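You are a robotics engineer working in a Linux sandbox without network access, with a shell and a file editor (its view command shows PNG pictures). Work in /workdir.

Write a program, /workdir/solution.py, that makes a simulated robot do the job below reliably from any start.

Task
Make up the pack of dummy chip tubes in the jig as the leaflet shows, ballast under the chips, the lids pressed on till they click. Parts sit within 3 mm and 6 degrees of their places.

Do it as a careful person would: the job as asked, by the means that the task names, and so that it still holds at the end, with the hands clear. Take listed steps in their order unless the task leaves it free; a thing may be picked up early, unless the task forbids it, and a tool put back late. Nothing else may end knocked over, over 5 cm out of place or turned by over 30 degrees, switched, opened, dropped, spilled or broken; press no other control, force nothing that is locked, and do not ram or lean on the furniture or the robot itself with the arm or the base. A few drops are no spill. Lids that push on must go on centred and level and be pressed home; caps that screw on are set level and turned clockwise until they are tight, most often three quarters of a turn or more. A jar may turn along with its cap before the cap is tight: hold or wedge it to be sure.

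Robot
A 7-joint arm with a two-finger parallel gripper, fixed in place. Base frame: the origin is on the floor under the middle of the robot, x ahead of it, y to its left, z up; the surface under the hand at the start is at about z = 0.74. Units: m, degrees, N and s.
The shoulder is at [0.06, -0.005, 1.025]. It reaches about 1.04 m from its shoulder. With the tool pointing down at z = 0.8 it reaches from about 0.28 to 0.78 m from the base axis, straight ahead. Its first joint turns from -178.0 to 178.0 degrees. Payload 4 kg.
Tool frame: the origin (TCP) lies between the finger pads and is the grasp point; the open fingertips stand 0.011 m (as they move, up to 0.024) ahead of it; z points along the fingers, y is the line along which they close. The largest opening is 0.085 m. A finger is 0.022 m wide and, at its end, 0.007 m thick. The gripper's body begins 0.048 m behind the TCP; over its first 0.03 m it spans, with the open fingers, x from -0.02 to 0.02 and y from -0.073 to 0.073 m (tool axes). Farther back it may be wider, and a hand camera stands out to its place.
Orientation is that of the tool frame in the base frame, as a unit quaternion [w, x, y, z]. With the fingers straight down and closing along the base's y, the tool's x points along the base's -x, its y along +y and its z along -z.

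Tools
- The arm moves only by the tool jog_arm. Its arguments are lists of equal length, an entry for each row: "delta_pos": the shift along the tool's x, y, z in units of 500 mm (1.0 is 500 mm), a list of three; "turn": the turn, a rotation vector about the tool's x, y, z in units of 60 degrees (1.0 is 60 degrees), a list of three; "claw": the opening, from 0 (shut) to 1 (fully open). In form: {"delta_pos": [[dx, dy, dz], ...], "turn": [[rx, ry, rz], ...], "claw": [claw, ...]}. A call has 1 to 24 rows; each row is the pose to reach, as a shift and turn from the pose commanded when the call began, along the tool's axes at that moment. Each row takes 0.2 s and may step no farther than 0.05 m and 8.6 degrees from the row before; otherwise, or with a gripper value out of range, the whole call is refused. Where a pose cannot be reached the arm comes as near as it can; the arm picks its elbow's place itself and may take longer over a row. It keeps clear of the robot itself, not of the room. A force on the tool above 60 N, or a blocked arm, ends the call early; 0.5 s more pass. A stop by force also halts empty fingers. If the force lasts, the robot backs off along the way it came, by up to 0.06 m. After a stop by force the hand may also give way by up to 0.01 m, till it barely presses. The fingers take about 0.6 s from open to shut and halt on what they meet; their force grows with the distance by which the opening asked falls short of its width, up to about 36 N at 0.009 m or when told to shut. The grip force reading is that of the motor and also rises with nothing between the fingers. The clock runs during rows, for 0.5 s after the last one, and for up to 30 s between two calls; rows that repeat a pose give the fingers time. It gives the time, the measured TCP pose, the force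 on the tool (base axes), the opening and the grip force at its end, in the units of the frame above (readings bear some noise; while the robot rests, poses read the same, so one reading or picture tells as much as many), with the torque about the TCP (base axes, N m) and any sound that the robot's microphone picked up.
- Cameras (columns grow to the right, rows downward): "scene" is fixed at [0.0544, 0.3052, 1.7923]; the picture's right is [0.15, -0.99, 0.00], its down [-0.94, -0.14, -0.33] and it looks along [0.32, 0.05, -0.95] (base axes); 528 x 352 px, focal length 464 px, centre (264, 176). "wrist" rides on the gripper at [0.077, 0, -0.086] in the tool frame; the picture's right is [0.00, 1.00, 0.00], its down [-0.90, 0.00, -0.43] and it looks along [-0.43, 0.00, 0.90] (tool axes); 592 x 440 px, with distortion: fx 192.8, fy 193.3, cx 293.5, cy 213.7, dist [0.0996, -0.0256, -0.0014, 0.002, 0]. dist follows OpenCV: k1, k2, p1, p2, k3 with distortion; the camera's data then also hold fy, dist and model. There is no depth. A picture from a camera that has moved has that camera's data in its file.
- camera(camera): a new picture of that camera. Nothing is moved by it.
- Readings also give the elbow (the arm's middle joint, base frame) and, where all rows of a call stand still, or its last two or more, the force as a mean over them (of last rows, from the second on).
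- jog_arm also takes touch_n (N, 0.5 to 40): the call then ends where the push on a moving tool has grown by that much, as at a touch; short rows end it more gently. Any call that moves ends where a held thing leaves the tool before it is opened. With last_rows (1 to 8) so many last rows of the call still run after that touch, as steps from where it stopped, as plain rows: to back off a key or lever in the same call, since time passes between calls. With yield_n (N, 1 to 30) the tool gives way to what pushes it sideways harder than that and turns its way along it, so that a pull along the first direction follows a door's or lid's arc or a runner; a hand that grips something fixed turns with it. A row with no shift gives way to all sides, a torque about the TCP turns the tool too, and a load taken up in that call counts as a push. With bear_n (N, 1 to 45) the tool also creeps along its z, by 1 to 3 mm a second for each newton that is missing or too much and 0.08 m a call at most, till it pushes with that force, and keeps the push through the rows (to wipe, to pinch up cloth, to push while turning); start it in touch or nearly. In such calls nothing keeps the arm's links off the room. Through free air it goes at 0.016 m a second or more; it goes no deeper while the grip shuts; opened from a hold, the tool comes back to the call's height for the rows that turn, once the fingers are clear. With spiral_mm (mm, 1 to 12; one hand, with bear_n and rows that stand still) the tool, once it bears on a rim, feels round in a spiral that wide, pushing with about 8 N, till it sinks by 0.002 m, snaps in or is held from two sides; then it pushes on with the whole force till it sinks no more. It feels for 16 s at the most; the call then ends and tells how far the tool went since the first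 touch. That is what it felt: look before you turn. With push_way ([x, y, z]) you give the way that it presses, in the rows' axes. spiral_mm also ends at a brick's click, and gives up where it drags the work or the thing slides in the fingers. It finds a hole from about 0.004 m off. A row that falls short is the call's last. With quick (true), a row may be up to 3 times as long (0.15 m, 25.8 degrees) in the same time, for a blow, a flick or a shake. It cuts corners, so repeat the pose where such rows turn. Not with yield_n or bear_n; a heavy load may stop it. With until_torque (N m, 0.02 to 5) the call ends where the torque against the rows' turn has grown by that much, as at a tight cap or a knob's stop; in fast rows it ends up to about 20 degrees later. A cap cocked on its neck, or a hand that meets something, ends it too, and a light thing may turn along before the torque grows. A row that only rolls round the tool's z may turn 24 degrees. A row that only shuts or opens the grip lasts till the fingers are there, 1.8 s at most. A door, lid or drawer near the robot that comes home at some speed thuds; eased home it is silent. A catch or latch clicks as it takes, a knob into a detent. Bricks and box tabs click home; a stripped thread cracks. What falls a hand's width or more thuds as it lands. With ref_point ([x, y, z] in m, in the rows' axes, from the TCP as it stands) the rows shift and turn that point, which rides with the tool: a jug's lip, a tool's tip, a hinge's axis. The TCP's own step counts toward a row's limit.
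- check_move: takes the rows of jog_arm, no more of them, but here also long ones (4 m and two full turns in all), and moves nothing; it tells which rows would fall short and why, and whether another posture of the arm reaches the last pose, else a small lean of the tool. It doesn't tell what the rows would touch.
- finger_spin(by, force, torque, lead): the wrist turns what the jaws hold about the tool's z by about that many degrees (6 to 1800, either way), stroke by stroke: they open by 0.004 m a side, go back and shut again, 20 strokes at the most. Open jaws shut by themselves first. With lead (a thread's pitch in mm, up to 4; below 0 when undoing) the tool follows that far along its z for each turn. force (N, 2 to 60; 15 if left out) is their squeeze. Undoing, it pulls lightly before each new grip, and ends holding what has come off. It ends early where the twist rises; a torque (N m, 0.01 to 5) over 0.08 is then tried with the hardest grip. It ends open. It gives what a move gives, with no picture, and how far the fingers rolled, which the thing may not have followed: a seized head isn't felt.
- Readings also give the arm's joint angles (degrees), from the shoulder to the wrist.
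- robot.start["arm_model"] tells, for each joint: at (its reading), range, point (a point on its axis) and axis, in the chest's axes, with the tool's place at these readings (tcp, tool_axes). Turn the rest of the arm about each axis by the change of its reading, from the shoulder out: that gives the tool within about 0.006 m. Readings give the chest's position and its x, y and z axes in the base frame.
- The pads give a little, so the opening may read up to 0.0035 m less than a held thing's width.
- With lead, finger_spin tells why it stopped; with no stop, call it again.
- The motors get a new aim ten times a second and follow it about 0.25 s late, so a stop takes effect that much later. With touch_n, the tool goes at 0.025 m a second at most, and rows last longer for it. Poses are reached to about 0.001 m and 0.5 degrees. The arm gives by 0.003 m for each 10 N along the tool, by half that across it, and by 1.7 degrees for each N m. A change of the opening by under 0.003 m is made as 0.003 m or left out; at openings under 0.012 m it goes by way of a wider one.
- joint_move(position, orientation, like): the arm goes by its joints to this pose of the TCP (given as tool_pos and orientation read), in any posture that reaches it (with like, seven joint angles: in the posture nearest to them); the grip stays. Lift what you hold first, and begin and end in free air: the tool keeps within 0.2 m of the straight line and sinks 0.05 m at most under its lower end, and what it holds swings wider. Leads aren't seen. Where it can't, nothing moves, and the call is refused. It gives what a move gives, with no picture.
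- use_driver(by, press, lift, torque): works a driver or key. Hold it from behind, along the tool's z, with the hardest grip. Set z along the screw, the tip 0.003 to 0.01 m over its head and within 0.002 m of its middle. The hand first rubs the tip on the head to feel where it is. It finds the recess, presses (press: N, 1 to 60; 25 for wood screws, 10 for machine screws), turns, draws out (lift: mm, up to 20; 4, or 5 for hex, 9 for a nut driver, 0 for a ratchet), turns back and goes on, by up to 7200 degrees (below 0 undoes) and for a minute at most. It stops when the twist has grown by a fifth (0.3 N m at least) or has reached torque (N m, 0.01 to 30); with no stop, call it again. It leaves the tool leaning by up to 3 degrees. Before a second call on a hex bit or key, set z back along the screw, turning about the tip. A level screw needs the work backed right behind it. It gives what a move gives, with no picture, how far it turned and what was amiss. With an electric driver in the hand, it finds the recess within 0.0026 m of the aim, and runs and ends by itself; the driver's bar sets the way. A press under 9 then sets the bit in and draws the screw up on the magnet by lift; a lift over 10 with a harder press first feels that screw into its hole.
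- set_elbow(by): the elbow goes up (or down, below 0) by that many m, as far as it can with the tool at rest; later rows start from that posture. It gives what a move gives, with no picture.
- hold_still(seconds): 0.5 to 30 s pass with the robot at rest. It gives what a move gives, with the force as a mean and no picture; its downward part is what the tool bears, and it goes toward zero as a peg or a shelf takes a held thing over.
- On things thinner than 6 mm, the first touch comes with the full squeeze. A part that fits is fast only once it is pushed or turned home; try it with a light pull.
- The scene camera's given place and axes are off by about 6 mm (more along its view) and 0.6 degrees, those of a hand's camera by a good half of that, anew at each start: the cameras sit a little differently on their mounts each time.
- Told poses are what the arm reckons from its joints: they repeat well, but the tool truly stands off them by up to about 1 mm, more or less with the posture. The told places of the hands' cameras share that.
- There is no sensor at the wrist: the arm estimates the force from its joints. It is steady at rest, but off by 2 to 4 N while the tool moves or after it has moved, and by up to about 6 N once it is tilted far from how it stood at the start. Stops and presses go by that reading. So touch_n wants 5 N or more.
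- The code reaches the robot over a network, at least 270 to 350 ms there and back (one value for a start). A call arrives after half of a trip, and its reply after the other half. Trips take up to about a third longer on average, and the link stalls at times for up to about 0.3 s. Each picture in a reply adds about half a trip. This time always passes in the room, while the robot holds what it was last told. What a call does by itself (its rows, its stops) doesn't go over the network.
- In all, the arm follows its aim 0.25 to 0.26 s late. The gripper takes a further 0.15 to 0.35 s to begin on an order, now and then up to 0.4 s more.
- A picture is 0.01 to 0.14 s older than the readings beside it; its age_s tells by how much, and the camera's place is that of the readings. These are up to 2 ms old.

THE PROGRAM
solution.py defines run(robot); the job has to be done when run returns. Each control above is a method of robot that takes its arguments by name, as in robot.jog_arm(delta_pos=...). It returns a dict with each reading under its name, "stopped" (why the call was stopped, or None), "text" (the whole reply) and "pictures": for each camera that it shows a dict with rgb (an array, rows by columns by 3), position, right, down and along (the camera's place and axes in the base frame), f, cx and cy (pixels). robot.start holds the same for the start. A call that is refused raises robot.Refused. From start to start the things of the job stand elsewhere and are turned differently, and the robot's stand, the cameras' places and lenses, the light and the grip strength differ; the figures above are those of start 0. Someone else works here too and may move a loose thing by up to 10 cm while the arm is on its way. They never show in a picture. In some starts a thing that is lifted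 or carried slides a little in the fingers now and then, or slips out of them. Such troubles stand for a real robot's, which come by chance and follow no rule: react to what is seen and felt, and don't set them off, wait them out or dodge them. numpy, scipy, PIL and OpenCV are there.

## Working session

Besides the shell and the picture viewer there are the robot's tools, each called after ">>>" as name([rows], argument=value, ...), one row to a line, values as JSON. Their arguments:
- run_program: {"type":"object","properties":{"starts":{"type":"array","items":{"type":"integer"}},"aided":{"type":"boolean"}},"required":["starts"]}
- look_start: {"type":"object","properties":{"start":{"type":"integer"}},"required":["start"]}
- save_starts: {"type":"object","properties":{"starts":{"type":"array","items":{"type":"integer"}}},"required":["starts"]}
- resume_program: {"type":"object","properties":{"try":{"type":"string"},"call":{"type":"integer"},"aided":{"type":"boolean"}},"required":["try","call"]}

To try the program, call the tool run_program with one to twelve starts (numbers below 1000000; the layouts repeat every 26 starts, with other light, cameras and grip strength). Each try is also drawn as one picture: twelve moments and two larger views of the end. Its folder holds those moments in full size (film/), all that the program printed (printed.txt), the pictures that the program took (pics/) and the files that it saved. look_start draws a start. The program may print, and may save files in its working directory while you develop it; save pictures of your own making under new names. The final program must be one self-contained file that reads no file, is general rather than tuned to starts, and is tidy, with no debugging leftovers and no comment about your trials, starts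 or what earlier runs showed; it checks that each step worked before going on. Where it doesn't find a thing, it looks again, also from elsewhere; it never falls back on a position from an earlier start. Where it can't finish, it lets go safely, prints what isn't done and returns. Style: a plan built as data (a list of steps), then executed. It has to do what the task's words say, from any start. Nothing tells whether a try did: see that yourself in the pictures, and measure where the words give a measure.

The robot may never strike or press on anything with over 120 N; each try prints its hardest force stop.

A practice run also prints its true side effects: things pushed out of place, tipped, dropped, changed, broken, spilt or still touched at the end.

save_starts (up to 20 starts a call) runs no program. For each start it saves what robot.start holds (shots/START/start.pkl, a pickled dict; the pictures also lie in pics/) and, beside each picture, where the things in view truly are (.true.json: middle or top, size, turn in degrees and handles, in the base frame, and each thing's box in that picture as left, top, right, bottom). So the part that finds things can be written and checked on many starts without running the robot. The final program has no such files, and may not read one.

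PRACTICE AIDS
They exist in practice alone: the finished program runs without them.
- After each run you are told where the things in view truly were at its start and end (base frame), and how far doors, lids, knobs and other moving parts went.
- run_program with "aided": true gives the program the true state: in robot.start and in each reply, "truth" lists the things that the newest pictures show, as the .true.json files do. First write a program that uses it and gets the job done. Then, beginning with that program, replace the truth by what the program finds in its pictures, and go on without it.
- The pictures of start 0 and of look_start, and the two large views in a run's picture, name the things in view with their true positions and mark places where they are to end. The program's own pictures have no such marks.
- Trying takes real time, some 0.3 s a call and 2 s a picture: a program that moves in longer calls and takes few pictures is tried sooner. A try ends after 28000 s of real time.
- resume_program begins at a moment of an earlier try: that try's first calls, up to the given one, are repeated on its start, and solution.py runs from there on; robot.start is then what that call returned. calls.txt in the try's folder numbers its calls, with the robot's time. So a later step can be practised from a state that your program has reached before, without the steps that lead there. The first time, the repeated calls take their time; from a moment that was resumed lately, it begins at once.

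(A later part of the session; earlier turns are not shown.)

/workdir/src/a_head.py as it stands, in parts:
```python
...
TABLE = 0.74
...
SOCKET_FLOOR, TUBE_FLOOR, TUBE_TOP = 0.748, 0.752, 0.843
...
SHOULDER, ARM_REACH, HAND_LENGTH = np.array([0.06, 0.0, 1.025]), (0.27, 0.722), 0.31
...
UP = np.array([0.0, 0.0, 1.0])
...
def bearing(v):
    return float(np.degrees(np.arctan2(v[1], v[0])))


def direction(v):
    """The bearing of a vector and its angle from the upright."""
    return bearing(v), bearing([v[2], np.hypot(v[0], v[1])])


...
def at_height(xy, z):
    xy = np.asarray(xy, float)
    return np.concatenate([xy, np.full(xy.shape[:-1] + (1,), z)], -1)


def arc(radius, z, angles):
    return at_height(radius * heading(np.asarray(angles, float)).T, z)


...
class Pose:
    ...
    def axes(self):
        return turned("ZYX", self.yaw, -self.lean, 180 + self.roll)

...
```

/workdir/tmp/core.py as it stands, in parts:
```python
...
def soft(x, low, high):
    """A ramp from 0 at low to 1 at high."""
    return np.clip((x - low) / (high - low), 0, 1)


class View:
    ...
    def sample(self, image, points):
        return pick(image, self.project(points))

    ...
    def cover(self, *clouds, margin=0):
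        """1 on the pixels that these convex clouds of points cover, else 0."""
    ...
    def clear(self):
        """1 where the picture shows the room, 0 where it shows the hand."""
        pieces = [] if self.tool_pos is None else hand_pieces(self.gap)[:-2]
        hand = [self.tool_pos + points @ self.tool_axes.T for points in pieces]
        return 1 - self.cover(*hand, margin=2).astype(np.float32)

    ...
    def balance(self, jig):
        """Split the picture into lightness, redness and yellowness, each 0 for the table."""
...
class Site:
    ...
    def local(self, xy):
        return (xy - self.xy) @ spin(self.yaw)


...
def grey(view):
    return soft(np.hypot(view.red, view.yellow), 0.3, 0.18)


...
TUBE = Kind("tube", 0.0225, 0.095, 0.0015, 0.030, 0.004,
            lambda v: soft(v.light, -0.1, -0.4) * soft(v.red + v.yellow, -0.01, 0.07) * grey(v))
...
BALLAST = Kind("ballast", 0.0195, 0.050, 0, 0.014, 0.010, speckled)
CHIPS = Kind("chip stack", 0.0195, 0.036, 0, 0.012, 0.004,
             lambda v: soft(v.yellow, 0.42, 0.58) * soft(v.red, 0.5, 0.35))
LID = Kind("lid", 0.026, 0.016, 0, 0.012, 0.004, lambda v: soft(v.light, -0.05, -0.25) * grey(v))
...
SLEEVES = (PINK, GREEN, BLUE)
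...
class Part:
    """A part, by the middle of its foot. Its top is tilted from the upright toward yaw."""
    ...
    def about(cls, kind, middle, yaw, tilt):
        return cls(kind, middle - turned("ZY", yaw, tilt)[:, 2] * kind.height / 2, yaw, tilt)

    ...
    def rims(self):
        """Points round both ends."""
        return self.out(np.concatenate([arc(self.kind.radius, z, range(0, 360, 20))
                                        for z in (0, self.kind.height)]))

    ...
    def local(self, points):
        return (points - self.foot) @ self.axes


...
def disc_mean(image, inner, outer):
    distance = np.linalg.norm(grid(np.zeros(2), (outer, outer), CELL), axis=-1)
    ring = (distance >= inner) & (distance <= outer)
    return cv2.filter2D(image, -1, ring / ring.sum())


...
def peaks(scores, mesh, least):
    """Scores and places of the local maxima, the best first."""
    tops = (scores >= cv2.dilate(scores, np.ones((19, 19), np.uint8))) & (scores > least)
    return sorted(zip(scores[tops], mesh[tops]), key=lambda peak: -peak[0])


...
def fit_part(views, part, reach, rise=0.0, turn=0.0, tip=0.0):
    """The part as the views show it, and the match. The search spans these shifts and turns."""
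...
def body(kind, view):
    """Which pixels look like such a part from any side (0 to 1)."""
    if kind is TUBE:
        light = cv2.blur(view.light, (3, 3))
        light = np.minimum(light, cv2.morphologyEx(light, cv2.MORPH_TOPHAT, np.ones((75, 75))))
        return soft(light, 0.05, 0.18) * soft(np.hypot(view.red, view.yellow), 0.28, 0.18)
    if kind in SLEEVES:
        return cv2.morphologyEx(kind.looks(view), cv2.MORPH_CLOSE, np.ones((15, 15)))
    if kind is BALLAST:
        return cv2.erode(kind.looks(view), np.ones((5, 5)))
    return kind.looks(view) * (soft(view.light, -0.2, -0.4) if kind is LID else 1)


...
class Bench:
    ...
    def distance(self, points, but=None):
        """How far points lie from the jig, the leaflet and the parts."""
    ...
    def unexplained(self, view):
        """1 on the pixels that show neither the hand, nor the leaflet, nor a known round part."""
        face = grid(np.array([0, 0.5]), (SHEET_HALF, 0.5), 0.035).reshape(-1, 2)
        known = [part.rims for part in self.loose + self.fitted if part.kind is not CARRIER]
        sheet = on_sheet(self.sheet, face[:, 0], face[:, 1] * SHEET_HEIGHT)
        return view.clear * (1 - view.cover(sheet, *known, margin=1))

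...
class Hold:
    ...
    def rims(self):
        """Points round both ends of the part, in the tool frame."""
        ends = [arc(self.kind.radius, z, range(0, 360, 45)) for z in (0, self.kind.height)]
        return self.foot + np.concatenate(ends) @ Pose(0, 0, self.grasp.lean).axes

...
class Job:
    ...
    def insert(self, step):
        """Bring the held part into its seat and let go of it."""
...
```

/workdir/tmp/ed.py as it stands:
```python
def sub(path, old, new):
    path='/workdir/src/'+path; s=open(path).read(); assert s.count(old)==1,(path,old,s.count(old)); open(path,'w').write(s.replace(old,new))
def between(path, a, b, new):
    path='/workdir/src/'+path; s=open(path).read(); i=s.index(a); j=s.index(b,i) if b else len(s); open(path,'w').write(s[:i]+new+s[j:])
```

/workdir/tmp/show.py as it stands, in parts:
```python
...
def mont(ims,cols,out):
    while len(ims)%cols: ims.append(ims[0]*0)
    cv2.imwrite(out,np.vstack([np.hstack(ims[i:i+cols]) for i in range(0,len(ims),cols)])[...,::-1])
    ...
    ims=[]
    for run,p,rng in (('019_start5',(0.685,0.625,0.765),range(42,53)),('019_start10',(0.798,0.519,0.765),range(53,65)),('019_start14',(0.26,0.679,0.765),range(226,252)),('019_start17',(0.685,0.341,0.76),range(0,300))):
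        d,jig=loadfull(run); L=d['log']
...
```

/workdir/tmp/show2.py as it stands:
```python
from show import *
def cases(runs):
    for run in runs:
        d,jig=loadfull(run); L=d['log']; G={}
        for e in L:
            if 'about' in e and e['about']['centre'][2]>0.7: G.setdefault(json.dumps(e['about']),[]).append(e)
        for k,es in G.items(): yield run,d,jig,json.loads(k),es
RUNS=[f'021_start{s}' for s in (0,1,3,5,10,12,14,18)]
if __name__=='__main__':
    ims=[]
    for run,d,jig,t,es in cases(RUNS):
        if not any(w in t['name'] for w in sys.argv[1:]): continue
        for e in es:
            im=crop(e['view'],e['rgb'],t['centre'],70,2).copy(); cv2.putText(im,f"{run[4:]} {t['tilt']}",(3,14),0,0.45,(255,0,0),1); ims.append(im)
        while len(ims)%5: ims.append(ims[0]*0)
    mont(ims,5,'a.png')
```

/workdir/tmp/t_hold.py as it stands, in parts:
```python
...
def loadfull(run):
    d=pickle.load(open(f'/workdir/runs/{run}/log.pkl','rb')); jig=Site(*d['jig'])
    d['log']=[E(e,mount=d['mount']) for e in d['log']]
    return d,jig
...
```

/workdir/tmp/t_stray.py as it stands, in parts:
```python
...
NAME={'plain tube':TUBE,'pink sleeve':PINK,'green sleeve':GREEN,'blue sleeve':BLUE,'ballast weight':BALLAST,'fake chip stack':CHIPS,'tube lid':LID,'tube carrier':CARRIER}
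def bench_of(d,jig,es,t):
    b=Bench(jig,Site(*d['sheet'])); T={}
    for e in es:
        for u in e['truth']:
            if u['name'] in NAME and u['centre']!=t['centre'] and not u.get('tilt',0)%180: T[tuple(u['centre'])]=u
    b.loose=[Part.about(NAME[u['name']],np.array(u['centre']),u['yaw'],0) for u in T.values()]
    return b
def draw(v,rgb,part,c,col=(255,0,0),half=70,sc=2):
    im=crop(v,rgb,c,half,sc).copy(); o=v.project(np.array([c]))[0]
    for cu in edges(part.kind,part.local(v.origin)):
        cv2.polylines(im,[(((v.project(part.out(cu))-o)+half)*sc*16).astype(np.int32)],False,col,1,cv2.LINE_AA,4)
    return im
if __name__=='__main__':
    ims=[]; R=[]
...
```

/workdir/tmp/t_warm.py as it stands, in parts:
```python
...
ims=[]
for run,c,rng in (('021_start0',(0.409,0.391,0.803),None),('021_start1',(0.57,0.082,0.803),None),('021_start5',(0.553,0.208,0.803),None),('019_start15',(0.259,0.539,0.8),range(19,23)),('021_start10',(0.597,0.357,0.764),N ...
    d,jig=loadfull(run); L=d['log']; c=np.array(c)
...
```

View /workdir/tmp/a.png

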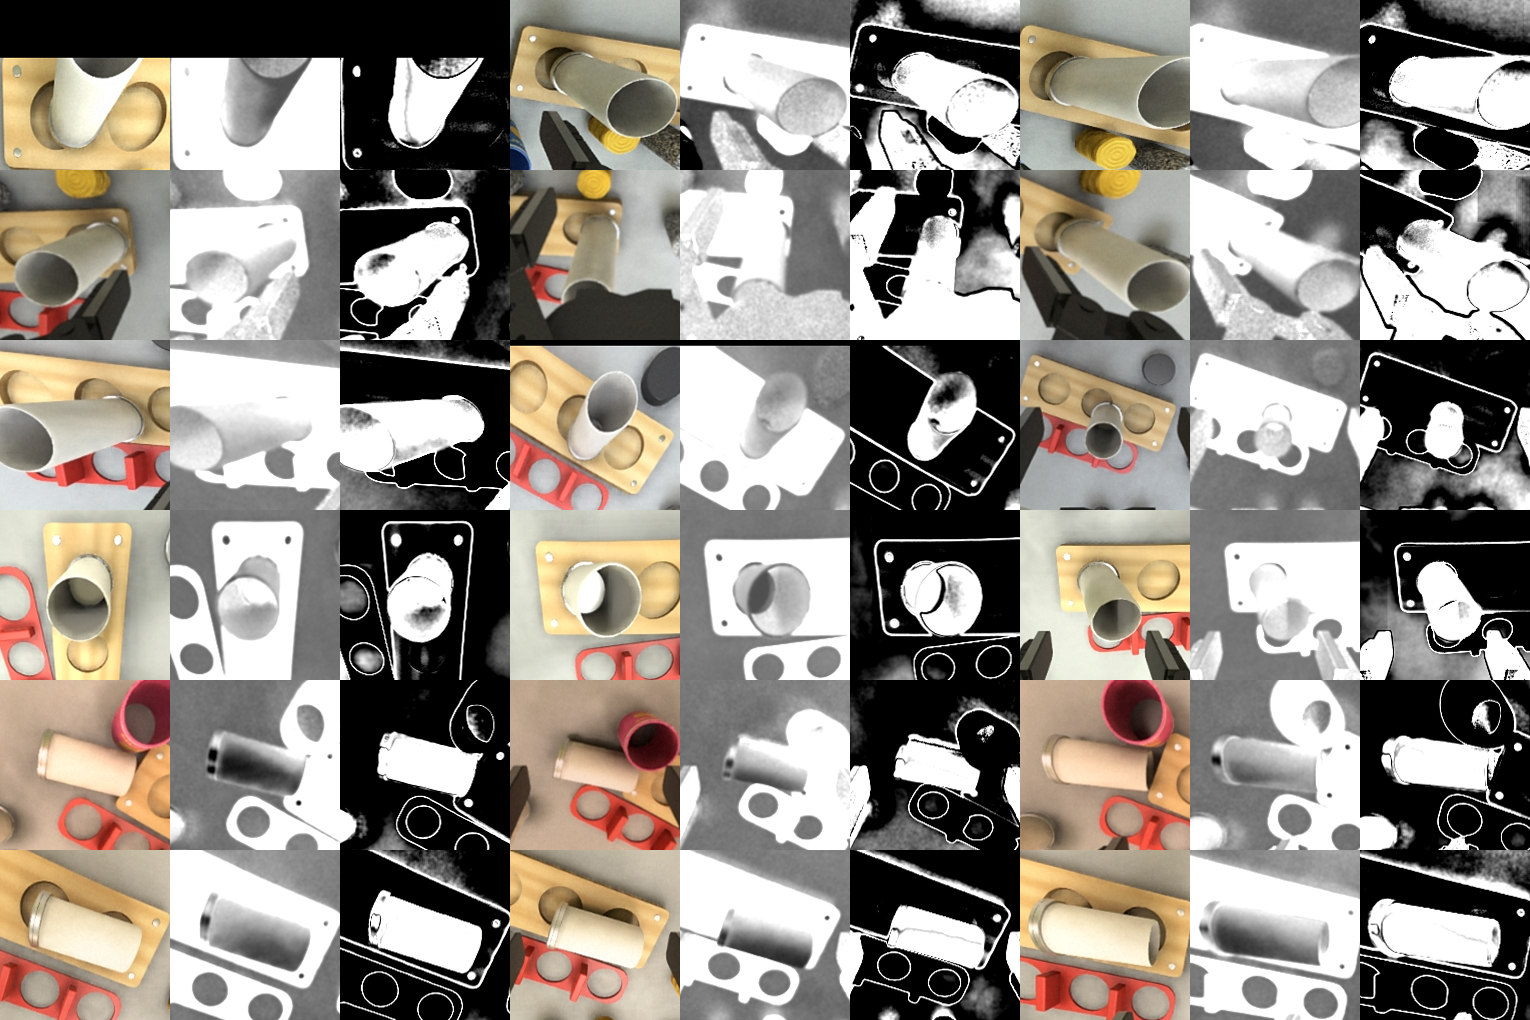

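```bash
cd /workdir && cat > src/f_lost.py <<'E'

# ---------------------------------------------------------------- finding parts that fell

def body(kind, view):
    """Which pixels look like such a part from any side (0 to 1)."""
    if kind is TUBE:
        light, red, yellow = cv2.split(cv2.blur(view.tones, (3, 3)))
        light = np.minimum(light, cv2.morphologyEx(light, cv2.MORPH_TOPHAT, np.ones((75, 75))))
        return np.minimum(soft(light, 0.05, 0.18) + soft(red + yellow, 0.04, 0.1), grey(view))
    if kind in SLEEVES:
        return cv2.morphologyEx(kind.looks(view), cv2.MORPH_CLOSE, np.ones((15, 15)))
    if kind is BALLAST:
        return cv2.erode(kind.looks(view), np.ones((5, 5)))
    return kind.looks(view) * (soft(view.light, -0.2, -0.4) if kind is LID else 1)


def spot_fallen(views, kind, bench):
    """Scores and places of things of this kind's colour that the bench does not know."""
    mesh = bench.mesh[::2, ::2]
    images = [cv2.merge([body(kind, view), np.ones_like(view.clear)]) * bench.unexplained(view)[..., None]
              for view in views]
    best = np.zeros(mesh.shape[:2])
    for z in np.arange(TABLE + min(kind.radius, kind.height / 2), TUBE_TOP + 0.03, 0.012):
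        points, total = at_height(mesh, z), 0.0
        for view, image in zip(views, images):
            nearness = soft(np.linalg.norm(points - view.origin, axis=-1, keepdims=True), 0.6, 0.3)
            total = total + nearness * view.sample(image, points)
        share = disc_mean(total[..., 0] / (total[..., 1] + 0.5), 0, 0.45 * kind.radius)
        best = np.maximum(best, share * (bench.distance(points) > -0.01))
    return peaks(best, mesh, 0.4)


def resting(part, gap):
    """The part, moved up or down till its lowest point is this high over the table."""
    return replace(part, foot=part.foot + (TABLE + max(gap, 0) - part.rims[:, 2].min()) * UP)


def fit_silhouette(views, kind, xy, bench):
    """The pose near xy that best covers the part's colour, and the share of it that has the colour."""
    weights = [bench.unexplained(view) for view in views]
    evidence = [(body(kind, view) - 0.4) * weight for view, weight in zip(views, weights)]

    def posed(x):
        return resting(Part.about(kind, at_height(xy + x[:2], 0), bearing(x[3:]), np.hypot(*x[3:])), x[2])

    def covered(images, part):
        masks = [view.cover(part.rims) for view in views]
        return sum(cv2.mean(image, mask)[0] * cv2.countNonZero(mask) for image, mask in zip(images, masks))

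    bounds = [(-0.05, 0.05)] * 2 + [(-0.02, 0.11)] + [(-100, 100)] * 2
    part = posed(differential_evolution(lambda x: -covered(evidence, posed(x)), bounds, maxiter=60,
                                        tol=0.002, polish=False, seed=0).x)
    return part, 0.4 + covered(evidence, part) / (covered(weights, part) + 100)


def marks_of_top(view, part):
    """How far a view bears out which end is the top: by a sleeve's yellow name or a lid's hollow."""
    kind, eye = part.kind, part.local(view.origin)
    facing, mean = bearing(eye), lambda image, points: view.sample(image, part.out(points)[None]).mean()
    if kind in SLEEVES:
        name = [arc(kind.radius, z * kind.height, facing + np.arange(-60, 61, 3)) for z in (0.76, 0.8, 0.84)]
        return mean(soft(view.yellow, 0.3, 0.5) * soft(view.red, -0.15, 0), np.concatenate(name))
    if kind is LID:
        wall = arc(kind.radius - 0.002, kind.height / 2, facing + np.arange(140, 221, 10))
        floor = arc(0.008, kind.height, range(0, 360, 30))
        return (105 < direction(eye)[1] < 167) * (mean(view.light, floor) - mean(view.light, wall) - 0.12)
    return (SHOULDER - part.middle) @ part.axes[:, 2]


def fit_fallen(views, kind, xy, bench):
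    """The part that stands, lies or leans near xy, or None."""
    rough, share = fit_silhouette(views, kind, xy, bench)
    fits = [(part, 1.0) if kind in (BALLAST, CHIPS) else fit_part(views, part, 0.007, 0.006, tip=8)
            for part in (rough, rough.flipped)]
    part, match = max(fits, key=lambda fit: fit[1] if kind is TUBE else
                      sum(marks_of_top(view, fit[0]) for view in views))
    if share < 0.55 or match < 0.28:
        return None
    if part.tilt < 4 and part.foot[2] < TABLE + 0.003:
        return Part(kind, at_height(part.xy, TABLE))
    return resting(part, part.rims[:, 2].min() - TABLE)
E
cat > tmp/t_stray2.py <<'E'
from t_stray import *
ims=[]
for run,d,jig,t,es in cases(RUNS):
    kind=NAME[t['name']]
    es=[e for i,e in enumerate(es) if i!=3]
    V=[e['view'].balance(jig) for e in es]; b=bench_of(d,jig,es,t); c=np.array(t['centre'])
    p,m=fit_silhouette(V,kind,c[:2]+(0.015,-0.01),b)
    out=[fit_part(V,q,0.007,0.006,tip=8) for q in (p,p.flipped)]
    print(run,kind.name,t['tilt'],'|',(p.middle-c)*1000,round(p.yaw),round(p.tilt),round(m,2),'|',*[f'{(q.middle-c)*1000} {q.yaw:.0f} {q.tilt:.0f} {mm:.2f} {np.array([marks_of_top(v,q) for v in V]).round(2) if kind is LID or kind in SLEEVES else ""};' for q,mm in out],flush=True)
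E
cd tmp; python3 t_stray2.py | sed 's/\([0-9]\.[0-9]\)[0-9][0-9]\b/\1/g; s/  */ /g'
```

```text
021_start0 pink sleeve 90 | [ 4.0 -2.5 0.5] 161 90 0.87 | [ 0.7 -0.9 0.1] 162 89 0.51 [0. 0. 0. 0.]; [ 0.7 -0.9 0.1] -17 90 0.45 [0.03 0.05 0.04 0.03];
021_start0 ballast 90 | [-0.3 0.1 -0.3] -24 90 0.95 | [-0.5 -0.2 -2.6] -25 92 0.32 ; [-0.5 -0.2 -2.5] 155 88 0.32 ;
021_start0 chip stack 180 | [-0.3 -0.0 0.3] 8 1 0.9 | [-0.3 -0.2 -1.1] -83 3 0.56 ; [-0.3 -0.4 -1.8] 97 176 0.49 ;
021_start0 tube 92 | [-0.2 0.8 0.2] -49 88 0.88 | [-6.6 6.4 1.7] -48 88 0.36 ; [-0.0 -0.8 1.4] 132 91 0.42 ;
021_start0 lid 180 | [0.8 0.1 0.38 ] 91 1 0.9 | [ 0.4 -0.2 -0.4] 98 6 0.53 [0. 0. 0. 0.]; [ 0.0 -0.0 -1.2] -93 170 0.48 [0. 1.34 2.18 0.46];
021_start1 tube 92 | [-0.6 -1.1 0.4] 26 92 0.92 | [ 1.2 0.23 -0.0] 27 84 0.39 ; [-0.0 -0.3 -0.2] -154 91 0.47 ;
021_start1 lid 180 | [6.0 2.5 8.2] -42 20 0.95 | [ 0.0 0.24 -0.2] -78 11 0.52 [0. 0. 0. 0.]; [ 0.0 0.24 -0.2] 106 170 0.53 [0. 1.19 0.57 1.05];
021_start5 chip stack 90 | [-0.0 -0.8 0.5] 164 90 0.83 | [-0.4 -0.8 -3.9] 159 91 0.39 ; [-0.4 -0.6 -3.4] -21 89 0.39 ;
021_start10 tube 92 | [-34.6 29.1 129.0] 99 60 0.68 | [-40.7 24.4 133.0] 97 69 0.10 ; [-39.36 22.7 132.6] -83 118 0.09 ;
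021_start10 tube 92 | [ 0.7 -2.0 0.3] 107 88 0.91 | [-1.2 1.4 2.1] 107 81 0.31 ; [-0.23 -0.8 0.8] -73 92 0.44 ;
021_start10 lid 180 | [0.3 1.1 0.2] 131 1 0.95 | [ 0.3 0.5 -1.2] 67 11 0.58 [0. 0. 0. 0.]; [ 0.5 0.97 -0.5] -106 168 0.56 [0. 0.83 0. 0.51];
021_start12 tube 90 | [-0.9 -0.2 1.89 ] 93 90 0.93 | [-0.5 0.5 1.0] 94 88 0.33 ; [-0.7 0.1 0.39 ] -86 90 0.45 ;
021_start12 tube 92 | [-23.4 20.3 137.7] -73 16 0.76 | [-22.6 19.7 134.13 ] -56 14 0.13 ; [-23.4 17.7 134.13 ] 98 156 0.15 ;
021_start12 ballast 90 | [ 0.0 0.0 -0.4] 101 90 0.93 | [ 6.04 3.3 -8.9] 108 82 0.27 ; [ 5.4 3.1 -8.9] -68 99 0.27 ;
021_start12 chip stack 90 | [-1.5 1.3 -0.3] 104 90 0.85 | [-0.9 1.3 -2.8] 104 88 0.46 ; [-1.1 1.1 -2.8] -76 92 0.46 ;
021_start12 lid 180 | [1.3 1.6 0.2] 49 1 0.93 | [-0.8 0.7 -0.5] 80 11 0.48 [0. 0. 0. 0.]; [-0.6 0.9 -0.5] -89 169 0.42 [0. 1.77 1.64 0.68];
021_start14 chip stack 90 | [ 0.5 -1.3 -0.2] 166 91 0.83 | [-0.4 -1.5 -3.4] 165 87 0.44 ; [-0.4 -1.5 -3.4] -16 93 0.44 ;
021_start18 tube 92 | [ 0.3 -1.8 2.2] 70 86 0.87 | [-0.6 -1.6 2.4] 72 86 0.36 ; [-0.47 -1.6 0.7] -108 93 0.46 ;
021_start18 pink sleeve 90 | [ 0.0 -2.5 0.5] -85 90 0.73 | [ 0.2 -1.3 0.6] -85 90 0.55 [0.04 0.03 0. 0.06]; [ 0.2 -1.5 0.1] 95 89 0.58 [0. 0. 0. 0.];
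021_start18 ballast 90 | [ 0.7 -0.1 -0.1] -139 91 0.93 | [ 2.6 -1.5 -2.9] -142 99 0.24 ; [ 3.0 -2.67 -1.4] 40 82 0.24 ;
021_start18 lid 180 | [ 0.7 -0.9 0.8] -32 2 0.93 | [-0.2 -1.1 -0.8] -140 6 0.51 [0. 0. 0. 0.]; [-0.0 -1.34 -1.02 ] 138 176 0.42 [0. 1.21 1.18 1.05];
```

```bash
cd /workdir && python3 - <<'E'
import sys,re; sys.path.insert(0,'tmp')
from ed import *
sub('f_lost.py','''        return np.minimum(soft(light, 0.05, 0.18) + soft(red + yellow, 0.04, 0.1), grey(view))
''','''        pale = soft(np.hypot(red, yellow), 0.25, 0.16)
        return np.minimum(soft(light, 0.05, 0.18) + soft(red + yellow, 0.04, 0.1), pale)
''')
between('f_lost.py','    def covered(images','def marks_of_top','''    def covered(images, part):
        """The images summed over the part's outline, as an area at the part."""
        masks = [view.cover(part.rims) for view in views]
        scales = [np.linalg.norm(view.origin - part.middle) / view.picture["f"] for view in views]
        return sum(cv2.mean(image, mask)[0] * cv2.countNonZero(mask) * scale ** 2
                   for image, mask, scale in zip(images, masks, scales))

    bounds = [(-0.05, 0.05)] * 2 + [(-0.02, 0.11)] + [(-100, 100)] * 2
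    part = posed(differential_evolution(lambda x: -covered(evidence, posed(x)) * (1 - 2 * abs(x[2])), bounds,
                                        maxiter=60, tol=0.002, polish=False, seed=0).x)
    return part, 0.4 + covered(evidence, part) / (covered(weights, part) + 0.0002)


''')
between('f_lost.py','def fit_fallen',None,'''def fit_fallen(views, kind, xy, bench):
    """The part that stands, lies or leans near xy, or None."""
    rough, share = fit_silhouette(views, kind, xy, bench)
    upright = Part(kind, at_height(rough.xy, TABLE))
    if kind in (BALLAST, CHIPS):
        stands = np.linalg.norm(rough.foot - upright.foot) < 0.003
        fits = [(part, 1.0) for part in ([upright] if stands else [rough, rough.flipped])]
    else:
        fits = [fit_part(views, part, 0.007, 0.006, tip=8) for part in (rough, rough.flipped)]
        upright, match = fit_part(views, upright, 0.008)
        if match > max(other for _, other in fits) - 0.06:
            fits = [(upright, match), (upright.flipped, match)]
    part, match = max(fits, key=lambda fit: fit[1] if kind is TUBE else
                      sum(marks_of_top(view, fit[0]) for view in views))
    return resting(part, part.rims[:, 2].min() - TABLE) if share > 0.55 and match > 0.28 else None
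''')
E
cat > tmp/t_stray2.py <<'E'
from t_stray import *
ims=[]
_fs=core.fit_silhouette; _fp=core.fit_part; LOGS=[]
def fs(*a):
    r=_fs(*a); LOGS.append(f'sil {r[1]:.2f} tilt {r[0].tilt:.0f}'); return r
def fp(*a,**k):
    r=_fp(*a,**k); LOGS.append(f'{r[1]:.2f}'); return r
core.fit_silhouette=fs; core.fit_part=fp
def report(run,V,kind,c,b,tilt):
    LOGS.clear(); p=fit_fallen(V,kind,c[:2]+(0.015,-0.01),b)
    print(run,kind.name,tilt,'|',p and f'{((p.middle-c)*1000).round(1)} {p.yaw:.0f} {p.tilt:.0f}','|',*LOGS,flush=True)
if __name__=='__main__':
  for run,d,jig,t,es in cases(RUNS):
    kind=NAME[t['name']]
    if kind is CHIPS or kind is BALLAST: continue
    es=[e for i,e in enumerate(es) if i!=3]
    V=[e['view'].balance(jig) for e in es]; b=bench_of(d,jig,es,t); c=np.array(t['centre'])
    report(run,V,kind,c,b,t['tilt'])
  for run,rng in (('019_start15',range(19,23)),('019_start14',range(19,23))):
    d,jig=loadfull(run); es=[d['log'][i] for i in rng]; t=[t for t in es[1]['truth'] if t.get('tilt',0)>3 and t['name'] in NAME][0]
    report(run,[e['view'].balance(jig) for e in es],TUBE,np.array(t['centre']),bench_of(d,jig,es,t),t['tilt'])
E
cd tmp; python3 t_stray2.py
```

```text
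021_start0 pink sleeve 90 | [ 5.1 -2.3  1.7] -18 89 | sil 0.87 tilt 90 0.51 0.39 0.17
021_start0 tube 92 | [ 0.1 -1.   0.7] 132 92 | sil 0.88 tilt 90 0.35 0.41 0.14
021_start0 lid 180 | [ 0.2 -0.6  0. ] 180 180 | sil 0.89 tilt 0 0.55 0.48 0.51
021_start1 tube 92 | [ 0.2 -0.2  0.5] -154 92 | sil 0.92 tilt 90 0.38 0.47 0.13
021_start1 lid 180 | [0.2 0.6 0. ] 180 180 | sil 0.98 tilt 0 0.55 0.52 0.49
021_start10 tube 92 | [-0.7  0.   1.1] -97 92 | sil 0.85 tilt 90 0.32 0.44 0.11
021_start10 tube 92 | [-0.4 -0.9  0.5] -73 92 | sil 0.91 tilt 90 0.44 0.34 0.15
021_start10 lid 180 | [0.3 0.3 0. ] 180 180 | sil 0.94 tilt 0 0.57 0.55 0.55
021_start12 tube 90 | [-0.7  0.4  0.4] -86 90 | sil 0.93 tilt 98 0.30 0.46 0.14
021_start12 tube 92 | [-1.7 -0.5 -0.3] -125 91 | sil 0.90 tilt 89 0.35 0.44 0.13
021_start12 lid 180 | [-0.8  0.7  0. ] 180 180 | sil 0.93 tilt 0 0.47 0.43 0.44
021_start18 tube 92 | [-0.5 -1.4  1.9] -108 94 | sil 0.87 tilt 90 0.36 0.46 0.13
021_start18 pink sleeve 90 | [ 0.1 -1.2  0.7] -85 90 | sil 0.73 tilt 90 0.57 0.55 0.17
021_start18 lid 180 | [-0.5 -1.3  2.4] 38 175 | sil 0.93 tilt 1 0.50 0.46 0.44
019_start15 tube 13 | [-1.   0.2  0.6] -69 13 | sil 0.81 tilt 16 0.43 0.27 0.22
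019_start14 tube 90 | [ 0.8 -4.6 -8.5] 115 94 | sil 0.94 tilt 88 0.36 0.34 0.15
```

```bash
cd /workdir/tmp && cat > t_one.py <<'E'
from t_stray2 import *
run,rng='019_start14',range(19,23)
d,jig=loadfull(run); es=[d['log'][i] for i in rng]; t=[t for t in es[1]['truth'] if t.get('tilt',0)>3 and t['name'] in NAME][0]
print([[u['centre'] for u in e['truth'] if u.get('tilt',0)>3 and u['name'] in NAME] for e in es])
V=[e['view'].balance(jig) for e in es]; c=np.array(t['centre']); b=bench_of(d,jig,es,t)
r,s=fit_silhouette(V,TUBE,c[:2],b); print((r.middle-c)*1000,r.yaw,r.tilt)
ims=[draw(v,e['rgb'],r,c,half=90,sc=2) for v,e in zip(V,es)]
for q in (r,r.flipped):
    for reach in (0.007,0.004):
        p,m=fit_part(V,q,reach,reach,tip=reach*1100); print(reach,(p.middle-c)*1000,p.yaw,p.tilt,m)
    ims+=[draw(v,e['rgb'],p,c,half=90,sc=2) for v,e in zip(V,es)]
mont(ims,4,'a.png')
E
python3 t_one.py
```

```text
[[[0.422, 0.421, 0.779]], [[0.422, 0.421, 0.779]], [[0.422, 0.421, 0.779]], [[0.422, 0.421, 0.779]]]
[  4.242 -11.125 -14.322] -64.4444248194085 92.12316644413193
0.007 [ 1.131 -3.931 -4.406] -65.08617616840799 86.77592286909257 0.3926708698272705
0.004 [ 2.687 -7.903 -8.656] -66.28970436090485 97.132323428591 0.3064122200012207
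0.007 [ 0.937 -4.514 -7.906] 115.12765245392998 93.65183906775896 0.34956827759742737
0.004 [  1.464  -6.347 -10.878] 114.69871686571854 86.77711147440836 0.27422547340393066
```

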